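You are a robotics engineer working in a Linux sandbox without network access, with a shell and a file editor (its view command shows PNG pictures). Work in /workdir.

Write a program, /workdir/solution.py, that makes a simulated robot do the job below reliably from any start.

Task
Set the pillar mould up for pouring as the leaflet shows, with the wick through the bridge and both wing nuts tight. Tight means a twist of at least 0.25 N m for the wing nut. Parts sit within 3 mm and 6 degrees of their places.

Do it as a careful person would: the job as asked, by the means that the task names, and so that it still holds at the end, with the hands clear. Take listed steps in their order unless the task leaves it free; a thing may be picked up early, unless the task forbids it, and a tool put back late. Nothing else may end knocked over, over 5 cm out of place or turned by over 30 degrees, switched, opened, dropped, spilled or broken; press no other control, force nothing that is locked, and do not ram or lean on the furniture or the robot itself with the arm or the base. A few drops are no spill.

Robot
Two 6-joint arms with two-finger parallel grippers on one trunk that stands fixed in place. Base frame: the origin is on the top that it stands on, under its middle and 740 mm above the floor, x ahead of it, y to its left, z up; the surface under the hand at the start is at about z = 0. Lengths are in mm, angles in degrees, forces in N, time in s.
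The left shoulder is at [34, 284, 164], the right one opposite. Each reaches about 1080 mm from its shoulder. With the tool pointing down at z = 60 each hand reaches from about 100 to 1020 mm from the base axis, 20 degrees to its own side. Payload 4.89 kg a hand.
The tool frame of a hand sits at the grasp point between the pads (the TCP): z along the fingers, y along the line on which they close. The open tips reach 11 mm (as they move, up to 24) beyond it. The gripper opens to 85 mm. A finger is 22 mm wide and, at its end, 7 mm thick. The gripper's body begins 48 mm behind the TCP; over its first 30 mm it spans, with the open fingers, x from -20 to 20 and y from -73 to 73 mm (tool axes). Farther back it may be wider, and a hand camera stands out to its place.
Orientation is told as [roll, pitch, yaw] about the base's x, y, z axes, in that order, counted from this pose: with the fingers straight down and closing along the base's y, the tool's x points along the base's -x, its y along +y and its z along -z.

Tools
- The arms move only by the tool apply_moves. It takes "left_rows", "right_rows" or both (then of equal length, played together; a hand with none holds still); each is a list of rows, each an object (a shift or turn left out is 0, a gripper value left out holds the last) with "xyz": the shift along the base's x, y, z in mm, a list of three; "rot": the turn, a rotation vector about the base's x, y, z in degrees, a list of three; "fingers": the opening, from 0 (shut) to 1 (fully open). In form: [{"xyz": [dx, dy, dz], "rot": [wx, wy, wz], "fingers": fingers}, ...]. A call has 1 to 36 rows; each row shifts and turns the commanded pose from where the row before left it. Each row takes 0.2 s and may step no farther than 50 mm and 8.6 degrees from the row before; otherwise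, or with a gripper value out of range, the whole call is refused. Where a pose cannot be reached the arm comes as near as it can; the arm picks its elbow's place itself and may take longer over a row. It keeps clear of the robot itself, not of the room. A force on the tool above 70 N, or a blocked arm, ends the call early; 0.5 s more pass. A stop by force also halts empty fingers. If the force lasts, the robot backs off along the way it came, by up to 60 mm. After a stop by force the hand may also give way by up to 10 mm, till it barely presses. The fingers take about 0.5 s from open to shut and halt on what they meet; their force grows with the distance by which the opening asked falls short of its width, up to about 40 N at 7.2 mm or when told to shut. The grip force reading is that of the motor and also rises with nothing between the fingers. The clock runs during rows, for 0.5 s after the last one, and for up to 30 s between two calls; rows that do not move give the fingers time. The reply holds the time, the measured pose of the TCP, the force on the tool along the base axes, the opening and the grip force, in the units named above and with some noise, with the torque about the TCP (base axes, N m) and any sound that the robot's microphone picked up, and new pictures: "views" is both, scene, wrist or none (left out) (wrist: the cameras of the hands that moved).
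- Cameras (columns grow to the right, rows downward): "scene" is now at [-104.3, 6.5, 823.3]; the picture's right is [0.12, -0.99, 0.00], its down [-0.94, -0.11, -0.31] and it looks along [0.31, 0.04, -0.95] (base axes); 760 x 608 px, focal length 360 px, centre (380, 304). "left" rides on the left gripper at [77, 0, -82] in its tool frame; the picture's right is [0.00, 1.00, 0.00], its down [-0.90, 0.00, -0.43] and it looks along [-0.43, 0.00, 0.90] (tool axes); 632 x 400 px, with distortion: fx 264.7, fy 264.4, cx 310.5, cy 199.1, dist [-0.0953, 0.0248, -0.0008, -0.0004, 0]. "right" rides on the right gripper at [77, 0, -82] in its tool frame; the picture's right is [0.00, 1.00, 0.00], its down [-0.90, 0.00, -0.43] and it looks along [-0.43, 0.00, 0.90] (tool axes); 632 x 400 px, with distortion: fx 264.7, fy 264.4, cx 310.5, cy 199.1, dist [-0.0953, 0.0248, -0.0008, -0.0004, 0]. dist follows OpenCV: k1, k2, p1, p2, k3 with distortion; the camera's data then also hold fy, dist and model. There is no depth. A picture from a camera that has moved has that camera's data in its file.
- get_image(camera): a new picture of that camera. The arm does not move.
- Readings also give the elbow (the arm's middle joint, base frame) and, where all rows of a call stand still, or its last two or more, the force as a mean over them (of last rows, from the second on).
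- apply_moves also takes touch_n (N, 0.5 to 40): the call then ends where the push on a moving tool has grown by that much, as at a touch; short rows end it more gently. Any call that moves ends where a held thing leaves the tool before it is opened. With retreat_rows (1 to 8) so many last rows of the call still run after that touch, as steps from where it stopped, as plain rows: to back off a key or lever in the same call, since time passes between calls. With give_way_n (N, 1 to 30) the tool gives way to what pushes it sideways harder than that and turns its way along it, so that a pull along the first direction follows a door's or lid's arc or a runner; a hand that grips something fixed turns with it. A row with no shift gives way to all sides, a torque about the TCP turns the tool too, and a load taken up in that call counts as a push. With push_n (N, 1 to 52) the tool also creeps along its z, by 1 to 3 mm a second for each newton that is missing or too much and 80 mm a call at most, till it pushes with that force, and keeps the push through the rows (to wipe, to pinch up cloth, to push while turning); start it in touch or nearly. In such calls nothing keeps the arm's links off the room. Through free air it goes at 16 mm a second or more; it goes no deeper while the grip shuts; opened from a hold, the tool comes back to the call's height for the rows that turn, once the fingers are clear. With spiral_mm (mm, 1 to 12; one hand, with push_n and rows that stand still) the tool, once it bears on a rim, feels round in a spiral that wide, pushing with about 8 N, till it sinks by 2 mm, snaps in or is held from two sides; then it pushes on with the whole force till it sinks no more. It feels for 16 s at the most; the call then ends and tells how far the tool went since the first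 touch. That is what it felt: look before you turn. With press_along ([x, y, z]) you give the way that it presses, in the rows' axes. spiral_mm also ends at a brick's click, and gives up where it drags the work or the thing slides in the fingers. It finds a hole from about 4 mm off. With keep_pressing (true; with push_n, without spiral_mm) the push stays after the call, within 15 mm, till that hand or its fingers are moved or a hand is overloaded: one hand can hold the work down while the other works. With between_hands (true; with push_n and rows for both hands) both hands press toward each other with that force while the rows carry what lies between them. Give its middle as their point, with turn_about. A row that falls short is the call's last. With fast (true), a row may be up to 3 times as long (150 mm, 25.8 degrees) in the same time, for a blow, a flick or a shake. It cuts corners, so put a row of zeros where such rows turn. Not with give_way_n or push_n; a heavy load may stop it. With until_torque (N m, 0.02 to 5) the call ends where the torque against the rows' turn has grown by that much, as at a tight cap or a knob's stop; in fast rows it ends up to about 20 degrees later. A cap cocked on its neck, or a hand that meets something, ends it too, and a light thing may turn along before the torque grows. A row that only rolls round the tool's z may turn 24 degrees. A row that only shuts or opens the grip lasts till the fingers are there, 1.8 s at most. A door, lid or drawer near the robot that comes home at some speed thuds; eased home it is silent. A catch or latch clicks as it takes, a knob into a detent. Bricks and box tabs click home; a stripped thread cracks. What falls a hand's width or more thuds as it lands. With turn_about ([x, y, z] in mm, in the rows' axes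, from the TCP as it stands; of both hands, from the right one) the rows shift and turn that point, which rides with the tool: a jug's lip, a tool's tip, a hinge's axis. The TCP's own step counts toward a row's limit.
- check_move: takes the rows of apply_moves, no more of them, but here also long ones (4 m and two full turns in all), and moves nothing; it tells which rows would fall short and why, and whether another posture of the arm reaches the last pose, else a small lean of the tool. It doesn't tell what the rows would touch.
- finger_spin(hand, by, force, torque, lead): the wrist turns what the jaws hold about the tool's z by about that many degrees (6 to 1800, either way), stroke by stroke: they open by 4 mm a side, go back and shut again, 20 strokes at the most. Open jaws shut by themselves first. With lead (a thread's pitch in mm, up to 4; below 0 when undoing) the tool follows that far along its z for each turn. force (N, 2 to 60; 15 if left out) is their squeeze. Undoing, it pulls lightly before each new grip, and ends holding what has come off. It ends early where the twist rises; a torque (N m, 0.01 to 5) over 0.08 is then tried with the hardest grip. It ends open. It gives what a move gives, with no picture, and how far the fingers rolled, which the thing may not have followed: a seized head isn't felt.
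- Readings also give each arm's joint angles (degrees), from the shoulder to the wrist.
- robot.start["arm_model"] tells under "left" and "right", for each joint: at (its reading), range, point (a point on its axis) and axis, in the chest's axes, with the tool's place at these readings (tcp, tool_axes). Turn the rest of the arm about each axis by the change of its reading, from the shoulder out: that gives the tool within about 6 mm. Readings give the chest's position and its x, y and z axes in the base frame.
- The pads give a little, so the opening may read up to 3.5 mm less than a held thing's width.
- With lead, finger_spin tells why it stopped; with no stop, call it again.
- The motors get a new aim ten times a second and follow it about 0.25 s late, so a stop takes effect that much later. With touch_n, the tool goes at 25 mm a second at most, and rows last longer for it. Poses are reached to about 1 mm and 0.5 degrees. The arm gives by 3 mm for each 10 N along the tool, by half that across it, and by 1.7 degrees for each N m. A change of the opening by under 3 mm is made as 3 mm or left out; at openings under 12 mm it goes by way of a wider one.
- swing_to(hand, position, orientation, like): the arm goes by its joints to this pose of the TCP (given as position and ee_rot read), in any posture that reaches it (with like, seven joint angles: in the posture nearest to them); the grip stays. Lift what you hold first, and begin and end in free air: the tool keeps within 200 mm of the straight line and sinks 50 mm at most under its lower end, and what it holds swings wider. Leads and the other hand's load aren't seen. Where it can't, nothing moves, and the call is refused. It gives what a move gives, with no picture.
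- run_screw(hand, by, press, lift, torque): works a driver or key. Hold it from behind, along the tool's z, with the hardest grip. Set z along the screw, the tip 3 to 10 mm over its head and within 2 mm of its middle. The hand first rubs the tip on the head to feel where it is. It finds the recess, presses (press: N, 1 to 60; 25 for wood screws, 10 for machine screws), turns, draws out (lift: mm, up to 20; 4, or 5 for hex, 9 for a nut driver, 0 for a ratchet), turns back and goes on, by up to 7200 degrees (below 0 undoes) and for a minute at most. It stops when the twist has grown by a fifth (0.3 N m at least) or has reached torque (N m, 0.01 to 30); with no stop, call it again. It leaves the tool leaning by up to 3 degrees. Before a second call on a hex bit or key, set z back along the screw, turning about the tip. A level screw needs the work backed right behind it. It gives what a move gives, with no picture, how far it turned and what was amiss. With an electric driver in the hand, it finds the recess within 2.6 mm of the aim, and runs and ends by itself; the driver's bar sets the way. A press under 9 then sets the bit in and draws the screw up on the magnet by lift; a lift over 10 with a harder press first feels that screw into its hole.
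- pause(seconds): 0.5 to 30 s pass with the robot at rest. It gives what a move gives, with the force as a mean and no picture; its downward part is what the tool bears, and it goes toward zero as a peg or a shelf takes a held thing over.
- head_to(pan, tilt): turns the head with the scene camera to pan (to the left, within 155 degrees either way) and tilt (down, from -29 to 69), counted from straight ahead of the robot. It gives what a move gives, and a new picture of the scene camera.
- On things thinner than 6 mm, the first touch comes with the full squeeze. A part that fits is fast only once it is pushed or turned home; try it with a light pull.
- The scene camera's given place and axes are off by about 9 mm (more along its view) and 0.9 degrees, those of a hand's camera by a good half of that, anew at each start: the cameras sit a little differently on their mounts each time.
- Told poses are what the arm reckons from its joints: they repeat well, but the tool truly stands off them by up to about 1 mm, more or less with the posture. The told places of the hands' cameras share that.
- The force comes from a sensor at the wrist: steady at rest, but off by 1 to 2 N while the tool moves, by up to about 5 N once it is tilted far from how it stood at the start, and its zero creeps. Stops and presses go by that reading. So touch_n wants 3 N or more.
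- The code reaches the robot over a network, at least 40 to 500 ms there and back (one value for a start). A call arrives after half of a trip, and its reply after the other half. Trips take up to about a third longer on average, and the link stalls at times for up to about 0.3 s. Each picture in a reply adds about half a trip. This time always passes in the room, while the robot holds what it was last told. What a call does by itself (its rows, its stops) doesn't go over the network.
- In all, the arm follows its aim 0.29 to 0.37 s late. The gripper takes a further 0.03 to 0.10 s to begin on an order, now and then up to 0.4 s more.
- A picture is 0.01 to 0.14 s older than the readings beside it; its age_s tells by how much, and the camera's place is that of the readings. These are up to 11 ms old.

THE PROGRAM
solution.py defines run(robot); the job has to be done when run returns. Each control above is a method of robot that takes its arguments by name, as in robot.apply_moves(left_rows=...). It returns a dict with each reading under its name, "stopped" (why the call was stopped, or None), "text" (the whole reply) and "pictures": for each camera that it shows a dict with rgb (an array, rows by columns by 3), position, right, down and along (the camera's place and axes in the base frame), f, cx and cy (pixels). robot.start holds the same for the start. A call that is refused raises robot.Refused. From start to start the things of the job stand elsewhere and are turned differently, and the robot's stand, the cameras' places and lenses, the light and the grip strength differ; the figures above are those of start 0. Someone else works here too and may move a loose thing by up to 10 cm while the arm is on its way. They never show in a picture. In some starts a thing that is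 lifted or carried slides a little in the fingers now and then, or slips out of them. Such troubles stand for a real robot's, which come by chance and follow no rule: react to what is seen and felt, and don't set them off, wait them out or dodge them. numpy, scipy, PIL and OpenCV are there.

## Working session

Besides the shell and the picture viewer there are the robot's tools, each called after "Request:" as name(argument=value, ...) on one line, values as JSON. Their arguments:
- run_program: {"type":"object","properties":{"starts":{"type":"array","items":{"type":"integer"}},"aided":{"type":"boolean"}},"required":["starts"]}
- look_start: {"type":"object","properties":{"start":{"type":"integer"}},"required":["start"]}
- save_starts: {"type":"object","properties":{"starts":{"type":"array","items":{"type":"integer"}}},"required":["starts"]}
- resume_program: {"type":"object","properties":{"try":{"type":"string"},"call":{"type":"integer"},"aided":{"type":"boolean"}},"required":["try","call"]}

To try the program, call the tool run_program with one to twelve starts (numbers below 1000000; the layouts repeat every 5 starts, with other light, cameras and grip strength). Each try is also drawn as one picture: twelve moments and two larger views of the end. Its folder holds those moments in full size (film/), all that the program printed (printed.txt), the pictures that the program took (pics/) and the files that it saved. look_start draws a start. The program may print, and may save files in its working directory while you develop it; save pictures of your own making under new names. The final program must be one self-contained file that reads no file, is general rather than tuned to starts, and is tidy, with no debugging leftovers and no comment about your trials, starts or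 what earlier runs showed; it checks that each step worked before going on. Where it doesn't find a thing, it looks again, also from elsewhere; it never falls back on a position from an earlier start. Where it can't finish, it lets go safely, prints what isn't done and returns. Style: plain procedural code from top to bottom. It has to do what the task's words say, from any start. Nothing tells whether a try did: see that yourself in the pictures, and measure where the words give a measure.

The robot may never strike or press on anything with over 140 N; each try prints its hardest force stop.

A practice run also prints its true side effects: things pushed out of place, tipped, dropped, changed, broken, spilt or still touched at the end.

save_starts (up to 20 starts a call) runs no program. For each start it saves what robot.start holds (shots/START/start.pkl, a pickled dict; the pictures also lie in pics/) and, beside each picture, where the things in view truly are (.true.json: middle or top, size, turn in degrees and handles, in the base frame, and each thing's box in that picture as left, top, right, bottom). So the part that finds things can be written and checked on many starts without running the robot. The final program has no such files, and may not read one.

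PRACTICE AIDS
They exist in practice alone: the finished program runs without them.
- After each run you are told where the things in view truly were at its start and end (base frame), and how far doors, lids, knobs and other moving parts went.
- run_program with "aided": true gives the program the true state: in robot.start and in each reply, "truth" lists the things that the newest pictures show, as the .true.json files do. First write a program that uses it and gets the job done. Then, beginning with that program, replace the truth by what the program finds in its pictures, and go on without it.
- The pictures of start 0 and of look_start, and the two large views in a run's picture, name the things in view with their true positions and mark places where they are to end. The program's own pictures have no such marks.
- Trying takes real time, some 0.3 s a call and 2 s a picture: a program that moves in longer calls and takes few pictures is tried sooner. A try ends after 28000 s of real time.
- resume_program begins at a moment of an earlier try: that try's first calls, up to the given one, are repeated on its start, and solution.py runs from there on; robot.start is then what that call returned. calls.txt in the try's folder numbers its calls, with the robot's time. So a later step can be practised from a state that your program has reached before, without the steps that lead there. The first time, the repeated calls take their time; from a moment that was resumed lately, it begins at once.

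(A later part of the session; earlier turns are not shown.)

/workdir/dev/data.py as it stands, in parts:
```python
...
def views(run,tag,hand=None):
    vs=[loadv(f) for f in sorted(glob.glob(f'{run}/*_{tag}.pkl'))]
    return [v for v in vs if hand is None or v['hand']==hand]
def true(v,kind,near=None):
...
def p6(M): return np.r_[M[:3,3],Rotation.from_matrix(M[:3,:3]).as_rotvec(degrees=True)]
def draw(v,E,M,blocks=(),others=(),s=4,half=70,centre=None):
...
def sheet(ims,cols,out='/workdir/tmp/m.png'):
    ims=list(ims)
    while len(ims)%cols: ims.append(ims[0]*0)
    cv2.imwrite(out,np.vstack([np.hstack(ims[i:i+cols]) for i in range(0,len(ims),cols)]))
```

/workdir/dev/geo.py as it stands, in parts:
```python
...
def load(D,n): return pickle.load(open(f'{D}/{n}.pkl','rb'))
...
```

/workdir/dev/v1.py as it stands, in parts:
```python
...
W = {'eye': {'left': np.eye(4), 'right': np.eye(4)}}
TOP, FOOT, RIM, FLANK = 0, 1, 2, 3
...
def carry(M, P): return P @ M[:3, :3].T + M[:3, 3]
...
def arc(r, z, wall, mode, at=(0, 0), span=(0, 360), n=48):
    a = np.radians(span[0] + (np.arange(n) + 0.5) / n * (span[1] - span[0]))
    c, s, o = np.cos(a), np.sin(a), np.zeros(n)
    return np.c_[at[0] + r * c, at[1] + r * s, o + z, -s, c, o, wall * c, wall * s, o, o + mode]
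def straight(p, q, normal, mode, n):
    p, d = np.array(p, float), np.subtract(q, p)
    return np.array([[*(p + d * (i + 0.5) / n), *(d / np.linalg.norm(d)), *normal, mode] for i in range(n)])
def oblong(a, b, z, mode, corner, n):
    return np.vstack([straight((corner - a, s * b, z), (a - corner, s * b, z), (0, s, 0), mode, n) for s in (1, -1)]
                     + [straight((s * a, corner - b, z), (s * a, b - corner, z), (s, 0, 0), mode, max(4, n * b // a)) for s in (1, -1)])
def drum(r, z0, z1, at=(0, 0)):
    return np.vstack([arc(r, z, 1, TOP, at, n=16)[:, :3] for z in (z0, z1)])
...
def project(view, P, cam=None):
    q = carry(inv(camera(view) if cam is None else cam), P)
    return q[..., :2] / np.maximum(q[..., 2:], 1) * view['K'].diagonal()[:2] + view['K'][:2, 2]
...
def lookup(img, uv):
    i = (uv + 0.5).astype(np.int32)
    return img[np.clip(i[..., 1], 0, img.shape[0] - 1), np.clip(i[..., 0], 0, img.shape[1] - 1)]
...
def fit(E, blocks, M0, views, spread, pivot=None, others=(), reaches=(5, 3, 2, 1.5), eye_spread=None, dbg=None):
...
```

View /workdir/tmp/m.png

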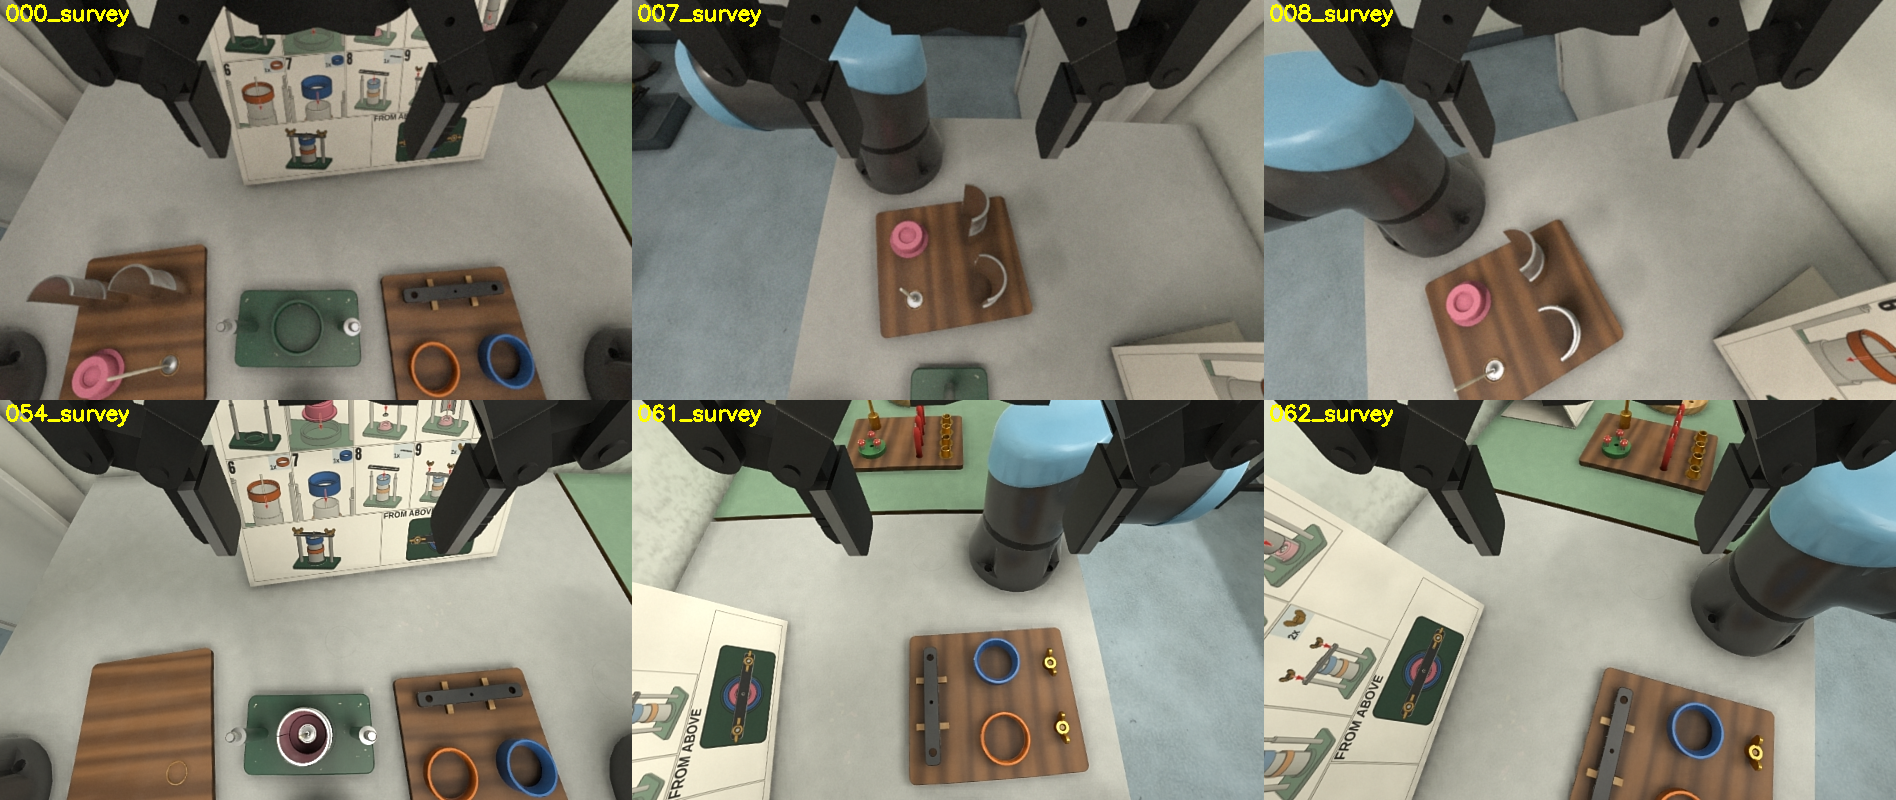

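```bash
cd /workdir; cat > dev/big.py <<'E'
import sys,glob,cv2,numpy as np,pickle
# usage: big.py dir tags(comma) cols scale x0 x1 y0 y1
d=sys.argv[1].split(','); tags=sys.argv[2].split(','); cols=int(sys.argv[3]); s=float(sys.argv[4]); x0,x1,y0,y1=map(int,sys.argv[5:9])
ims=[]
for dd in d:
  for t in tags:
    k=0
    if ':' in t: t,k=t.split(':'); k=int(k)
    f=sorted(glob.glob(f'{dd}/*_{t}.pkl'))[k]
    im=cv2.rotate(np.ascontiguousarray(pickle.load(open(f,'rb'))['pic']['rgb'][:,:,::-1]),cv2.ROTATE_180)
    im=cv2.resize(im[y0:y1,x0:x1],None,fx=s,fy=s,interpolation=cv2.INTER_CUBIC); cv2.putText(im,t,(5,18),0,0.6,(0,255,255),1); ims.append(im)
while len(ims)%cols: ims.append(ims[0]*0)
cv2.imwrite('tmp/m.png',np.vstack([np.hstack(ims[i:i+cols]) for i in range(0,len(ims),cols)]))
E
python dev/big.py runs/019_start2 seal_far,seal_near,seal_at,seal_hover,seal_over,wick_far,wick_near,wick_at,wick_hover,wick_over,shell_far,shell_near,shell_at,shell_hover,shell_over 5 1.7 210 430 90 340
```

```text
(no output)
```

View /workdir/tmp/m.png

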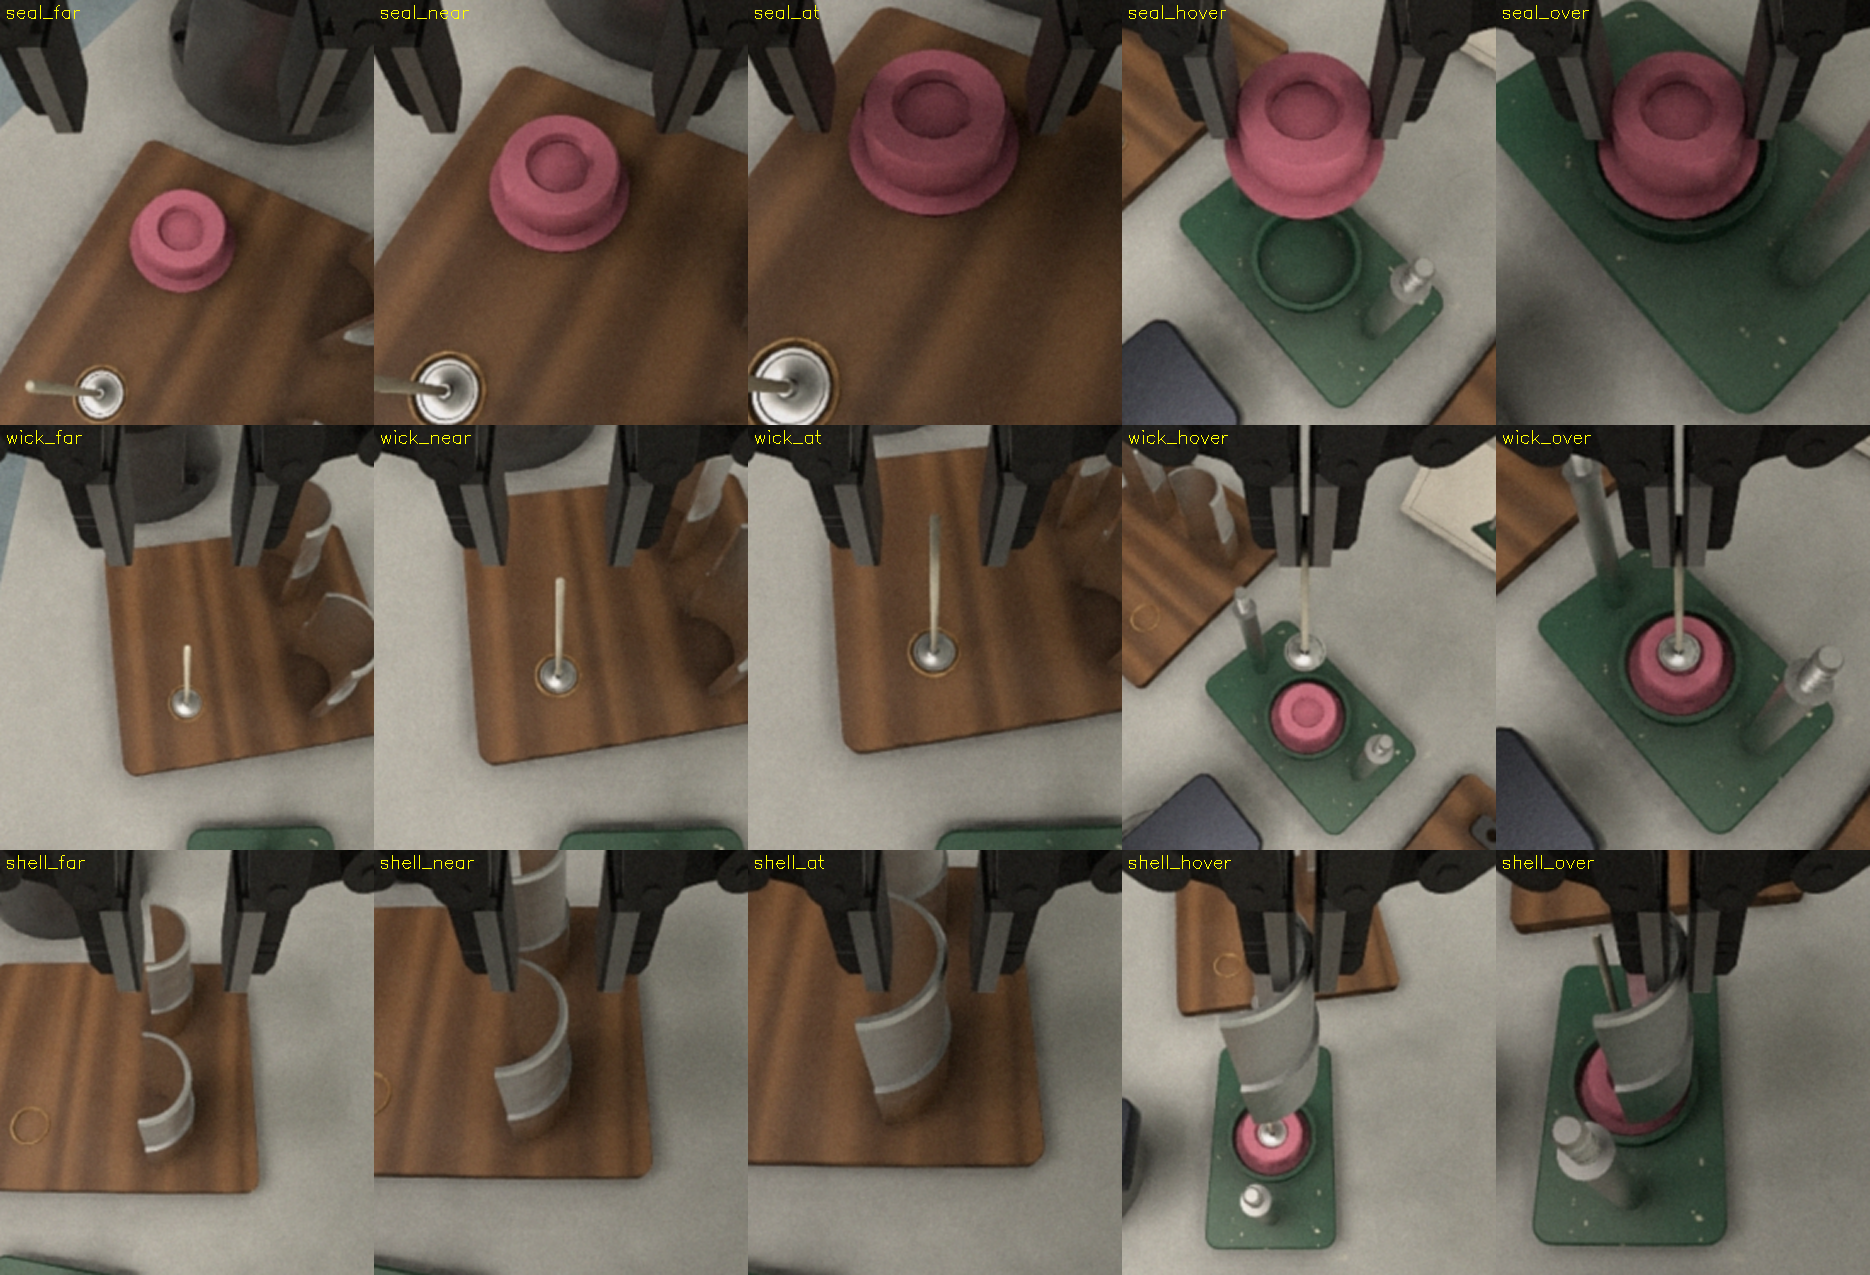

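```bash
cd /workdir; python dev/big.py runs/019_start2 band_far,band_near,band_at,band_hover,band_done,collar_near,collar_hover,collar_done,bridge_near,bridge_hover,nut_far,nut_near,nut_at,nut_hover,nut_done 5 1.7 210 430 90 340
```

```text
(no output)
```

View /workdir/tmp/m.png

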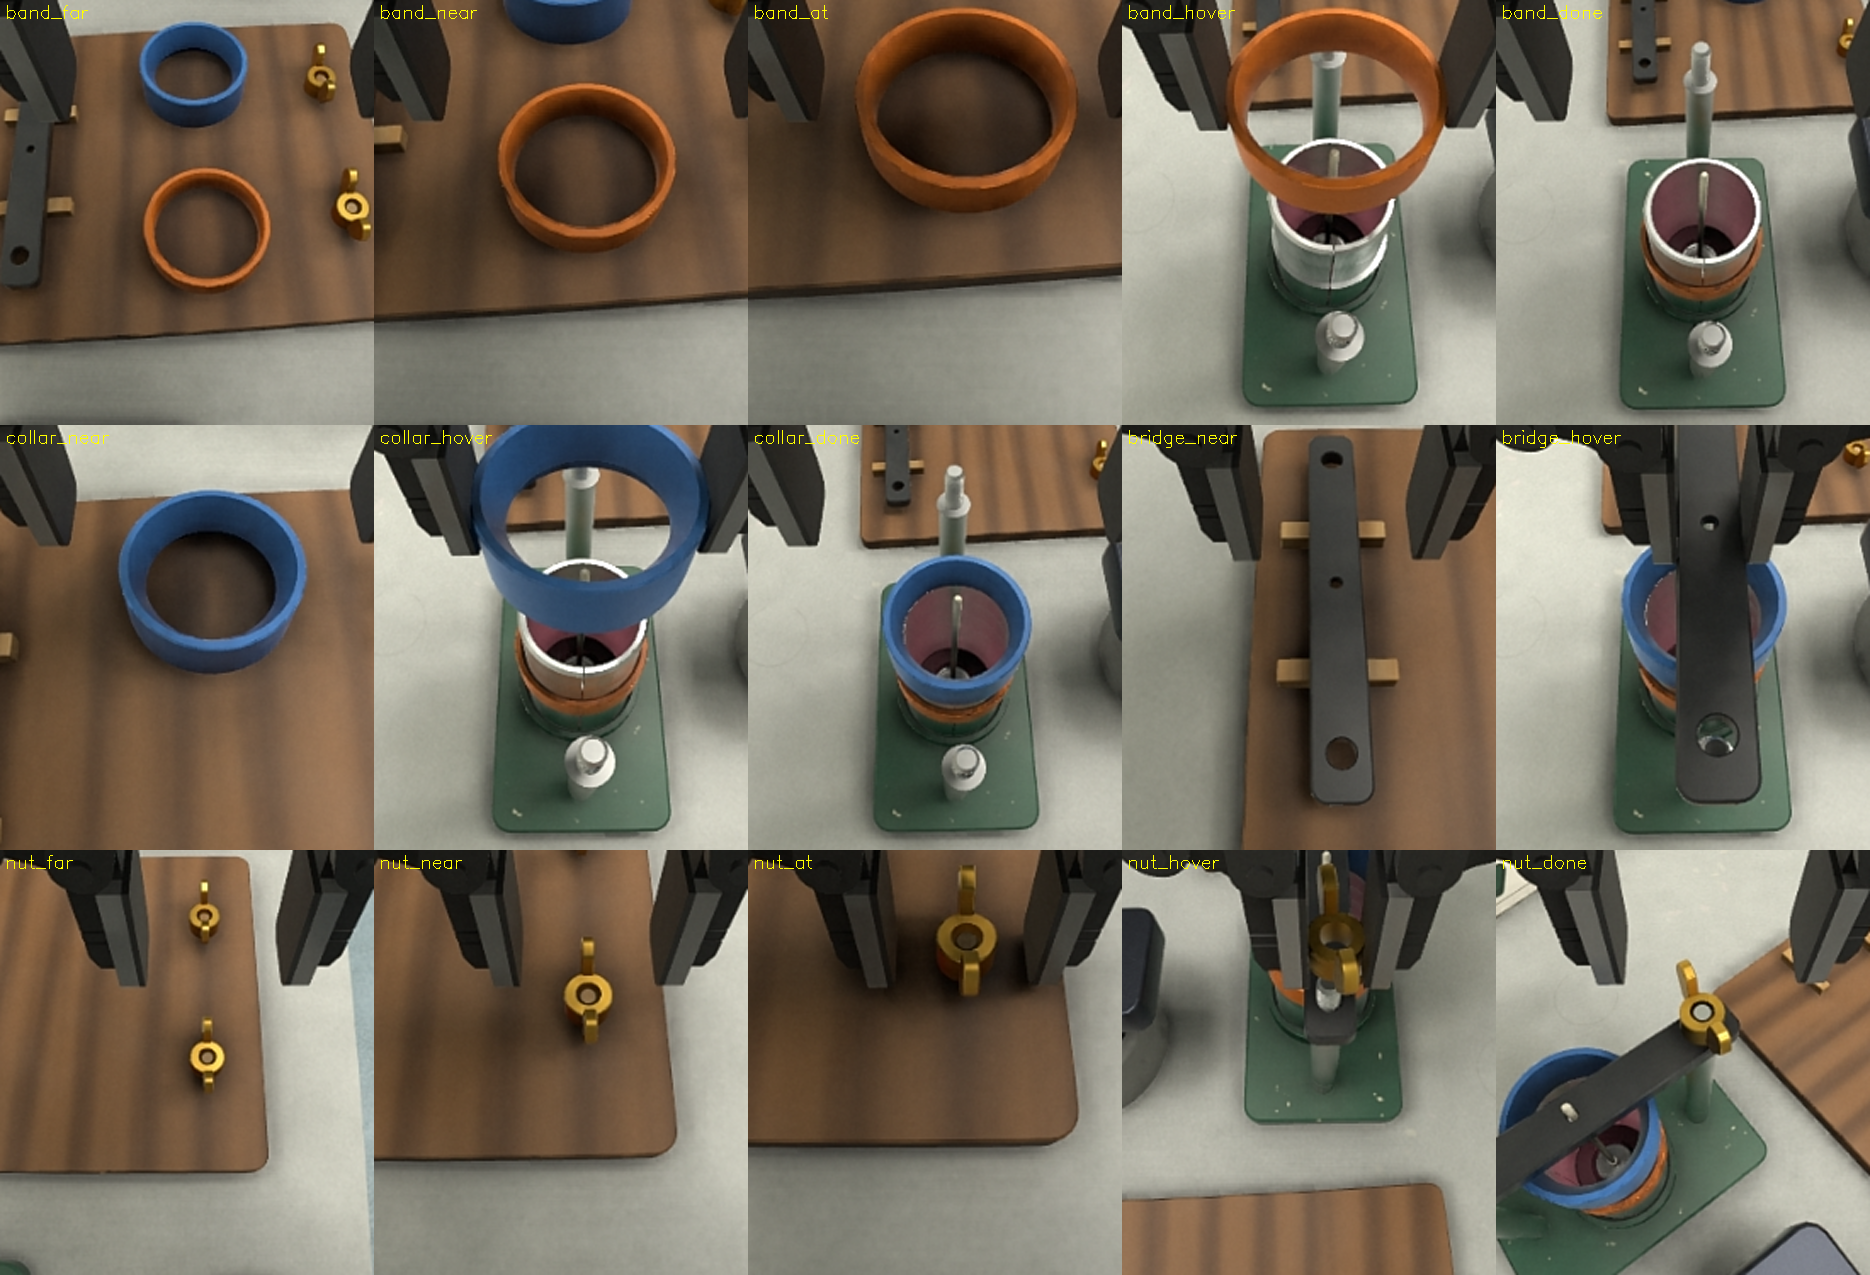

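```bash
cd /workdir/dev; cat > t3.py <<'E'
from data import *
import sys
eyes=pickle.load(open('eyes.pkl','rb'))
def curves(kind):
    if kind=='seal': return [arc(20.7,21,1,RIM),arc(12.3,21,-1,RIM,n=32),arc(27.3,3,1,TOP),arc(27.3,0,1,FOOT)],[drum(20.7,3,21)]
    if kind=='band': return [arc(29,16,1,TOP),arc(29,0,1,FOOT),arc(25.4,16,-1,TOP),arc(25.4,0,-1,FOOT)],[]
    if kind=='collar': return [arc(29,22,1,TOP),arc(29,0,1,FOOT),arc(25.4,22,-1,TOP),arc(22,9,-1,FOOT)],[]
    if kind=='bridge': return [oblong(70,9,8,TOP,4,30),oblong(70,9,0,FOOT,4,30),np.vstack([arc(4.6,8,-1,RIM,(x,0),n=12) for x in (56,-56)]),arc(2.4,8,-1,RIM,n=8)],[]
    if kind=='nut': return [np.vstack([arc(8,10,1,TOP,span=(a+20,a+160),n=12) for a in (0,180)]),np.vstack([arc(8,0,1,FOOT,span=(a+20,a+160),n=12) for a in (0,180)]),arc(4.4,10,-1,RIM,n=12),
        np.vstack([straight((s*11,t*2,19),(s*17,t*2,21),(0,t,0),RIM,6) for s in (1,-1) for t in (1,-1)])],[]
    if kind=='wick': return [arc(10,1,1,RIM,n=24),np.vstack([straight((1.5*np.cos(a),1.5*np.sin(a),15),(1.5*np.cos(a),1.5*np.sin(a),105),(np.cos(a),np.sin(a),0),FLANK,14) for a in np.radians(np.arange(0,360,30))])],[]
    if kind=='shell': return [arc(21.9,90,-1,RIM,span=(-88,88),n=24),arc(25,90,1,RIM,span=(-88,88),n=24),arc(27.3,44,1,TOP,span=(-88,88),n=24),np.vstack([straight((0,s*25,48),(0,s*25,88),(-1,0,0),RIM,8) for s in (1,-1)]),np.vstack([straight((0,s*22.2,90),(0,s*24.7,90),(-1,0,0),RIM,3) for s in (1,-1)])],[]
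if __name__=='__main__':
  ims=[]
  for kind in sys.argv[1].split(','):
    cs,B=curves(kind); E=np.vstack(cs); cid=np.concatenate([[i]*len(c) for i,c in enumerate(cs)])
    A=[];b=[];objs=0
    for s in (1,2,3,4):
        run=f'/workdir/runs/019_start{s}'
        far,near,at=[views(run,kind+'_'+t) for t in ('far','near','at')]
        for vs in zip(far,near,at):
            h=vs[0]['hand']; W['eye'][h]=eyes[s,h]; M0=true(vs[2],kind)[0]; d={}
            M,q=fit(E,B,M0,list(vs),[3,3,0,0,0,5*(kind in('bridge','nut','shell'))],reaches=(4,3,2,2),dbg=d)
            print(kind,s,p6(M)-p6(M0),'q %.2f'%q)
            k=0
            for (v,P,uv,n),ids in zip(d['marks'],d['ids']):
                u0=project(v,carry(M,P)); r=np.sum((uv-u0)*n,1)
                J=lambda D: np.sum((project(v,carry(M,P+0.1*D))-u0)*n,1)/0.1
                row=np.zeros((len(P),2*len(cs)+2*8))
                row[np.arange(len(P)),2*cid[ids]]=J(E[ids,6:9]); row[np.arange(len(P)),2*cid[ids]+1]=J(np.array([0,0,1.]))
                row[:,2*len(cs)+2*objs]=J(np.array([1.,0,0])); row[:,2*len(cs)+2*objs+1]=J(np.array([0,1.,0]))
                A.append(row); b.append(r)
            objs+=1
            if s==2 and objs%2==(1 if kind in('nut','shell') else 0): ims+=[draw(v,E,M,B,s=sc,half=240/sc) for v,sc in zip(vs,(6,4,3) if kind not in ('nut','bridge') else (10,8,6) if kind=='nut' else (2.4,2,1.6))]
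    A=np.vstack(A); b=np.concatenate(b)
    f=least_squares(lambda x: np.r_[A@x-b,0.3*x],np.zeros(A.shape[1]),loss='cauchy',f_scale=0.4)
    r=A@f.x-b
    for i in range(len(cs)):
        m=A[:,2*i]!=0; print('  curve',i,'d_out %.2f dz %.2f'%tuple(f.x[2*i:2*i+2]),'n',m.sum(),'med %.2f'%np.median(abs(r[m])) if m.any() else '')
    print('  offs',f.x[2*len(cs):][:2*objs])
  sheet(ims,3)
E
python t3.py seal,wick,shell
```

```text
seal 1 [ 0.43 -0.43  0.    0.    0.    0.  ] q 0.63
seal 2 [ 1.39 -0.57  0.    0.    0.    0.  ] q 0.69
seal 3 [0.77 0.39 0.   0.   0.   0.  ] q 0.63
seal 4 [0.05 0.84 0.   0.   0.   0.  ] q 0.60
  curve 0 d_out -0.28 dz -0.57 n 542 med 0.26
  curve 1 d_out -0.04 dz -0.63 n 337 med 0.15
  curve 2 d_out 0.16 dz -0.66 n 132 med 0.12
  curve 3 d_out 0.22 dz 2.58 n 206 med 0.14
  offs [-0.15 -0.14 -0.26 -0.07 -0.2  -0.13 -0.2  -0.17]
wick 1 [ 0.12 -0.22  0.    0.    0.    0.  ] q 0.89
wick 2 [ 0.87 -0.58  0.    0.    0.    0.  ] q 0.83
wick 3 [0.28 0.1  0.   0.   0.   0.  ] q 0.88
wick 4 [0.34 1.18 0.   0.   0.   0.  ] q 0.85
  curve 0 d_out 0.00 dz -2.01 n 280 med 0.23
  curve 1 d_out 0.02 dz 0.00 n 335 med 0.15
  offs [-0.65 -0.24 -0.72  0.13 -0.73 -0.11 -0.79 -0.18]
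shell 1 [ 0.61 -0.44  0.    0.    0.    0.57] q 0.73
shell 1 [ 0.62 -0.57  0.    0.    0.    0.63] q 0.71
shell 2 [ 1.24 -0.59  0.    0.    0.    0.05] q 0.71
shell 2 [ 1.01 -0.73  0.    0.    0.    0.22] q 0.64
shell 3 [-0.17  0.12  0.    0.    0.    0.27] q 0.74
shell 3 [-0.2   0.09  0.    0.    0.    0.47] q 0.66
shell 4 [0.05 0.49 0.   0.   0.   0.39] q 0.68
shell 4 [0.54 0.35 0.   0.   0.   0.84] q 0.65
  curve 0 d_out 0.03 dz -0.61 n 518 med 0.12
  curve 1 d_out -0.00 dz -2.22 n 507 med 0.19
  curve 2 d_out 0.28 dz -0.39 n 148 med 0.29
  curve 3 d_out 0.20 dz -0.00 n 251 med 0.14
  curve 4 d_out -0.42 dz 2.33 n 96 med 0.29
  offs [-0.    0.63 -0.    0.52  0.01  0.62  0.01  0.56  0.03  0.52  0.01  0.42  0.02  0.58  0.    0.53]
```

View /workdir/tmp/m.png

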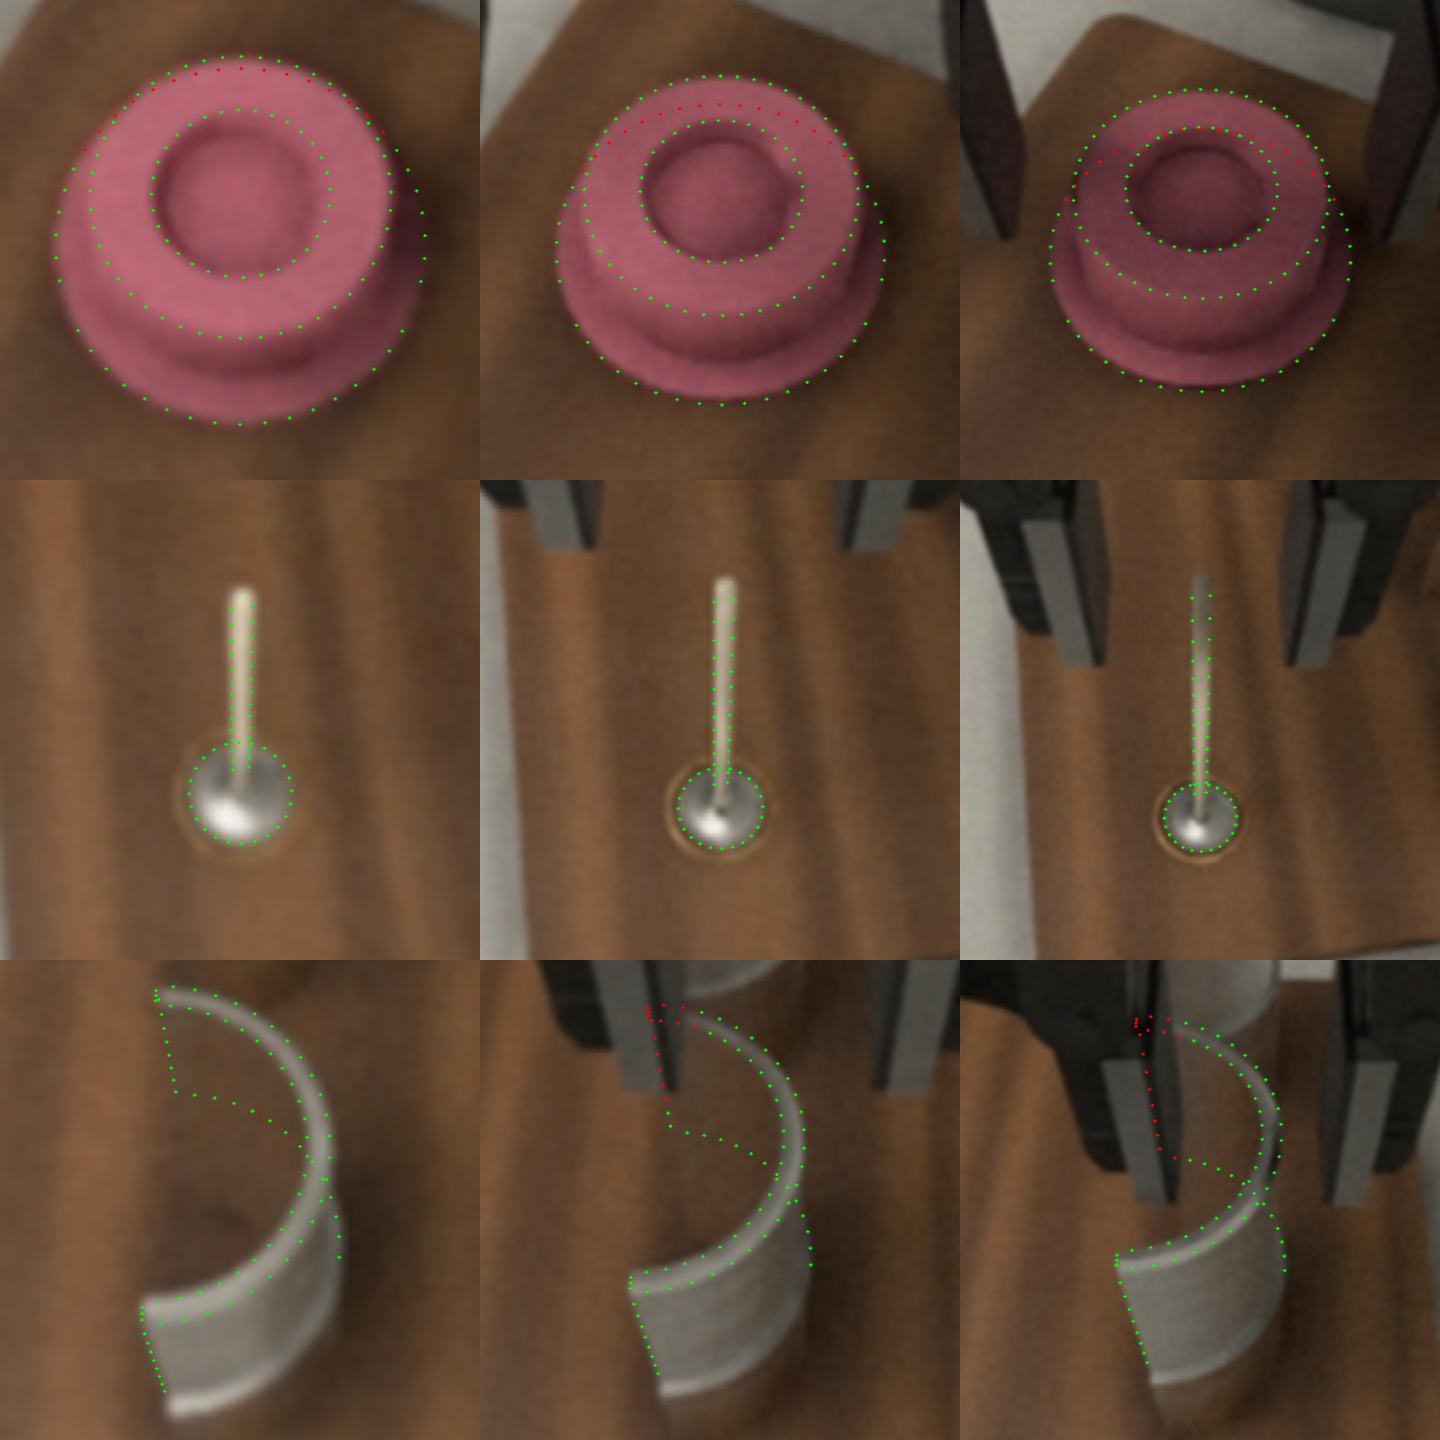

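```bash
cd /workdir/dev; python t3.py band,collar,bridge,nut
```

```text
band 1 [-0.67  0.8   0.    0.    0.    0.  ] q 0.66
band 2 [-1.06 -0.16  0.    0.    0.    0.  ] q 0.63
band 3 [ 1.04 -0.41  0.    0.    0.    0.  ] q 0.65
band 4 [-1.21 -0.36  0.    0.    0.    0.  ] q 0.67
  curve 0 d_out 0.07 dz -0.46 n 356 med 0.14
  curve 1 d_out 0.12 dz -0.06 n 188 med 0.17
  curve 2 d_out -0.04 dz -1.76 n 222 med 0.22
  curve 3 d_out 0.10 dz 1.44 n 274 med 0.23
  offs [ 0.35 -0.02  0.26  0.01  0.3   0.09  0.28 -0.06]
collar 1 [-0.65  1.77  0.    0.    0.    0.  ] q 0.69
collar 2 [-0.98  0.44  0.    0.    0.    0.  ] q 0.71
collar 3 [0.64 0.33 0.   0.   0.   0.  ] q 0.77
collar 4 [-0.77  0.6   0.    0.    0.    0.  ] q 0.78
  curve 0 d_out 0.10 dz -0.65 n 357 med 0.17
  curve 1 d_out 0.17 dz -0.18 n 196 med 0.16
  curve 2 d_out -0.87 dz -0.07 n 225 med 0.19
  curve 3 d_out 0.14 dz -1.15 n 328 med 0.14
  offs [ 0.78 -0.13  0.62 -0.13  0.73  0.17  0.6  -0.18]
bridge 1 [-0.39  1.25  0.    0.    0.   -0.1 ] q 0.81
bridge 2 [-1.78 -0.29  0.    0.    0.    0.14] q 0.80
bridge 3 [ 0.08 -0.31  0.    0.    0.    0.5 ] q 0.80
bridge 4 [-0.9  -0.06  0.    0.    0.    0.13] q 0.81
  curve 0 d_out -0.02 dz -0.90 n 753 med 0.26
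  curve 1 d_out -0.16 dz -0.21 n 39 med 0.20
  curve 2 d_out -0.03 dz -0.30 n 281 med 0.32
  curve 3 d_out 0.14 dz -0.28 n 96 med 0.13
  offs [ 0.12  0.01  0.1  -0.05  0.09  0.    0.04 -0.02]
nut 1 [-0.69  0.42  0.    0.    0.   -0.32] q 0.79
nut 1 [-0.87  1.04  0.    0.    0.    0.07] q 0.78
nut 2 [-1.55 -0.43  0.    0.    0.    0.12] q 0.78
nut 2 [-0.83 -0.2   0.    0.    0.   -0.45] q 0.78
nut 3 [ 1.15 -0.86  0.    0.    0.    0.72] q 0.84
nut 3 [ 0.39 -0.83  0.    0.    0.    0.08] q 0.77
nut 4 [-0.54 -0.51  0.    0.    0.   -0.07] q 0.79
nut 4 [-1.33 -0.36  0.    0.    0.   -0.39] q 0.80
  curve 0 d_out -0.23 dz 0.70 n 313 med 0.14
  curve 1 d_out -0.10 dz 0.07 n 200 med 0.24
  curve 2 d_out 0.10 dz 0.80 n 281 med 0.14
  curve 3 d_out -0.16 dz -0.01 n 532 med 0.33
  offs [-0.29 -0.01 -0.28 -0.04 -0.27 -0.02 -0.25 -0.01 -0.28 -0.03 -0.32  0.01 -0.25 -0.02 -0.26 -0.03]
```

View /workdir/tmp/m.png

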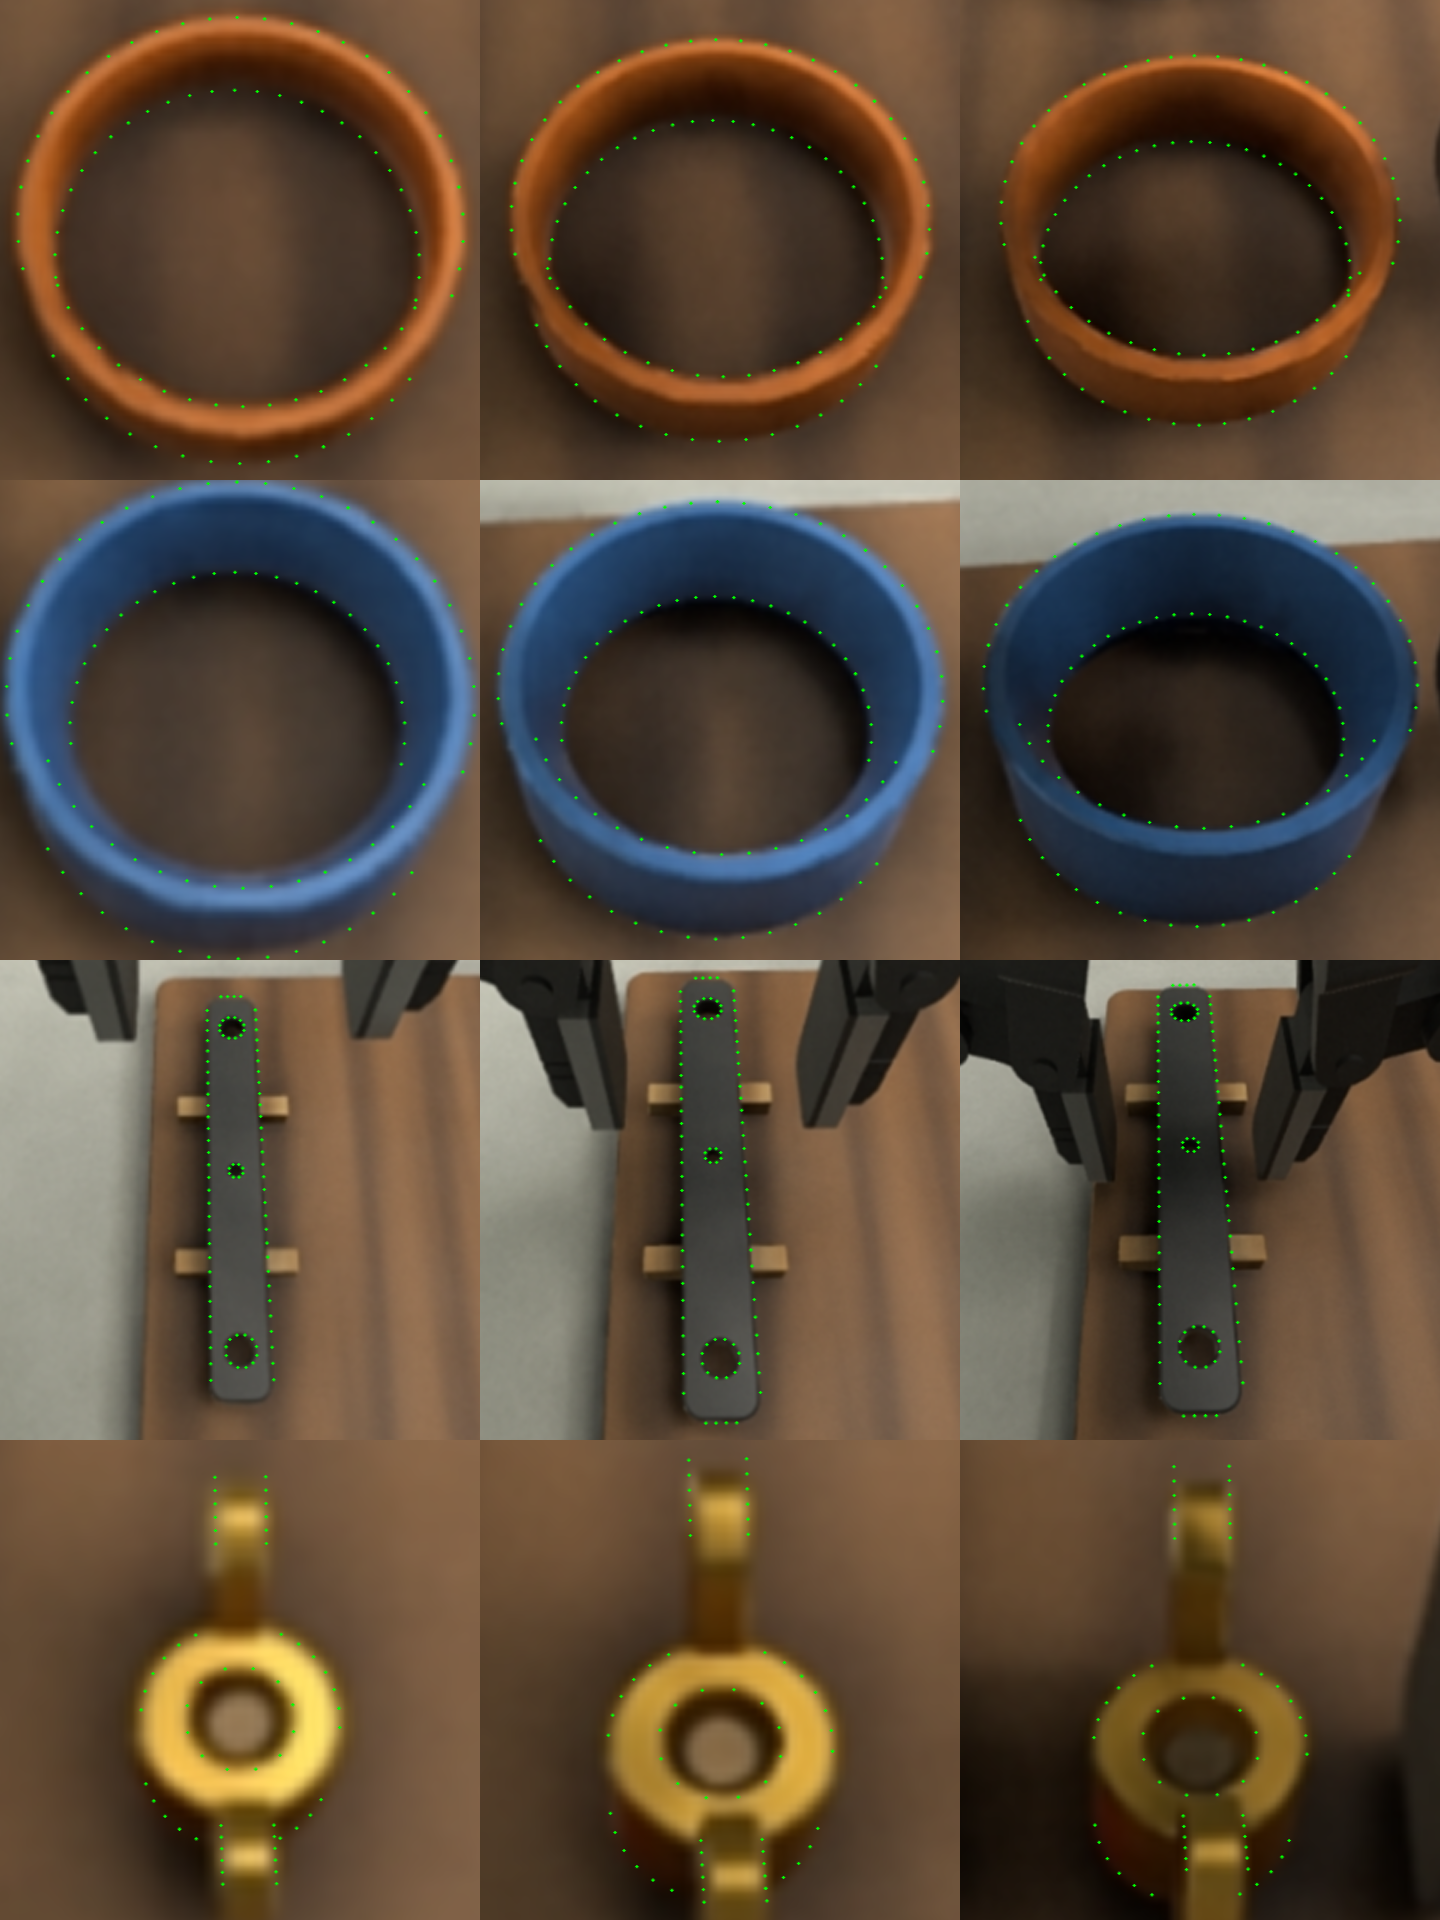

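```bash
cd /workdir/dev; cat > t4.py <<'E'
from data import *
eyes=pickle.load(open('eyes.pkl','rb'))
P={'seal':arc(16.5,21,1,0,n=12)[:,:3],'band':arc(27.2,16,1,0,n=12)[:,:3],'collar':arc(27.2,22,1,0,n=12)[:,:3],'bridge':np.array([(x,0,8.) for x in (-45,-30,-15,15,30,45)]),
'nut':arc(6,11,1,0,n=12)[:,:3],'wick':arc(6,1,1,0,n=12)[:,:3],'shell':arc(23.4,90,1,0,span=(-85,85),n=12)[:,:3],'stand':np.array([(x,y,12.) for x in (-60,-30,30,60) for y in (-36,36)])}
def lc(c): c=np.log(c+8); return np.stack([c[...,0]-c[...,1],c[...,2]-c[...,1],c.mean(-1)],-1)
for kind in list(P)+['table','wood']:
  out=[]
  for s in (1,2,3,4):
    run=f'/workdir/runs/019_start{s}'
    if kind in('table','wood'):
        for v in views(run,'cal')[::6]:
            W['eye'][v['hand']]=eyes[s,v['hand']]; M=true(v,'stand')[0]
            pts=np.array([(x,y,0.) for x in range(-60,60,10) for y in (70,90)]) if kind=='table' else np.array([(x,0,12.) for x in range(160,200,4)])
            out.append(np.median(lc(lookup(v['rgb'],project(v,carry(M,pts)))),0))
        continue
    for t in (('far','at') if kind!='stand' else ('cal',)):
        v=views(run,kind+'_'+t if t!='cal' else t)[0]; W['eye'][v['hand']]=eyes[s,v['hand']]; M=true(v,kind)[0]
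        out.append(np.median(lc(lookup(v['rgb'],project(v,carry(M,P[kind])))),0))
  print(kind,' '.join(str(o) for o in out))
import pickle
for s in range(20):
    d=pickle.load(open(f'/workdir/shots/{s}/start.pkl','rb')); o=[]
    for h in ('left','right'):
        im=lc(d['pictures'][h]['rgb'].astype(float)).reshape(-1,3); m=(im[:,2]>np.percentile(im[:,2],50))&(np.hypot(im[:,0],im[:,1])<0.25); o.append(np.median(im[m],0))
    print(s,*o)
E
python t4.py
```

```text
seal [0.56 0.15 4.79] [0.55 0.14 4.39] [0.55 0.1  4.92] [0.57 0.09 4.42] [0.51 0.13 4.89] [0.52 0.11 4.48] [0.59 0.09 4.7 ] [0.58 0.07 4.28]
band [ 0.52 -0.58  4.56] [ 0.54 -0.61  4.17] [ 0.5  -0.58  4.66] [ 0.57 -0.75  4.46] [ 0.46 -0.64  4.64] [ 0.49 -0.68  4.27] [ 0.55 -0.66  4.5 ] [ 0.62 -0.86  4.11]
collar [-0.3   0.38  4.38] [-0.34  0.34  4.11] [-0.33  0.3   4.83] [-0.44  0.34  4.34] [-0.45  0.37  4.73] [-0.52  0.39  4.36] [-0.32  0.3   4.6 ] [-0.41  0.32  4.3 ]
bridge [0.   0.02 4.  ] [-0.    0.    3.75] [-0.   -0.05  4.35] [-0.01 -0.05  4.05] [-0.08  0.01  4.17] [-0.09 -0.01  4.05] [ 0.03 -0.08  4.17] [ 0.02 -0.09  3.79]
nut [ 0.23 -0.74  4.71] [ 0.25 -0.85  3.97] [ 0.22 -0.71  5.08] [ 0.25 -0.85  4.27] [ 0.16 -0.75  4.74] [ 0.18 -0.84  4.03] [ 0.26 -0.78  4.89] [ 0.28 -0.93  4.22]
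wick [ 0.02 -0.03  4.78] [ 0.01 -0.03  4.69] [ 0.03 -0.07  4.95] [ 0.02 -0.08  4.76] [-0.01 -0.05  4.96] [-0.02 -0.06  4.82] [ 0.05 -0.1   4.65] [ 0.04 -0.1   4.64]
shell [ 0.04 -0.05  4.78] [ 0.01 -0.04  4.55] [ 0.07 -0.1   4.84] [ 0.05 -0.11  4.49] [-0.   -0.06  4.96] [-0.02 -0.07  4.61] [ 0.05 -0.11  4.67] [ 0.04 -0.11  4.42]
stand [-0.22 -0.13  4.39] [-0.22 -0.2   4.38] [-0.29 -0.19  4.38] [-0.22 -0.23  4.2 ]
table [ 0.01 -0.04  4.94] [-0.   -0.02  4.77] [ 0.02 -0.08  4.97] [-0.   -0.08  5.03] [-0.02 -0.06  4.98] [-0.08 -0.03  4.86] [ 0.04 -0.11  4.78] [ 0.03 -0.12  4.88]
wood [ 0.01 -0.04  4.99] [ 0.   -0.02  5.02] [ 0.3  -0.32  4.49] [ 0.29 -0.34  4.6 ] [ 0.33 -0.3   3.96] [ 0.26 -0.23  3.94] [ 0.32 -0.36  4.32] [ 0.32 -0.37  4.45]
0 [-0.07  0.01  5.15] [-0.04 -0.01  5.16]
1 [-0.01 -0.04  4.95] [ 0.   -0.06  4.99]
2 [-0.   -0.09  5.22] [ 0.02 -0.1   5.16]
3 [-0.07 -0.04  5.09] [-0.02 -0.08  5.09]
4 [ 0.03 -0.13  5.04] [ 0.04 -0.12  4.97]
5 [-0.06 -0.02  5.11] [-0.05 -0.02  5.16]
6 [-0.03 -0.03  5.02] [-0.04 -0.04  5.06]
7 [-0.07  0.02  4.98] [-0.02 -0.01  5.1 ]
8 [-0.05 -0.03  5.03] [-0.02 -0.05  5.12]
9 [ 0.03 -0.09  5.08] [ 0.   -0.06  5.07]
10 [-0.06 -0.02  5.01] [-0.06 -0.04  5.04]
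11 [ 0.01 -0.05  5.2 ] [-0.02 -0.05  5.1 ]
12 [-0.07 -0.03  5.1 ] [-0.03 -0.05  5.11]
13 [-0.01 -0.04  5.13] [-0.02 -0.04  4.98]
14 [ 0.04 -0.08  5.06] [-0.03 -0.05  5.12]
15 [-0.03 -0.02  5.22] [-0.04 -0.02  5.15]
16 [ 0.   -0.07  5.04] [-0.05 -0.05  5.05]
17 [ 0.01 -0.09  5.03] [-0.02 -0.05  5.02]
18 [-0.04 -0.03  4.86] [-0.03 -0.03  5.01]
19 [-0.02 -0.1   4.83] [-0.01 -0.11  5.03]
```

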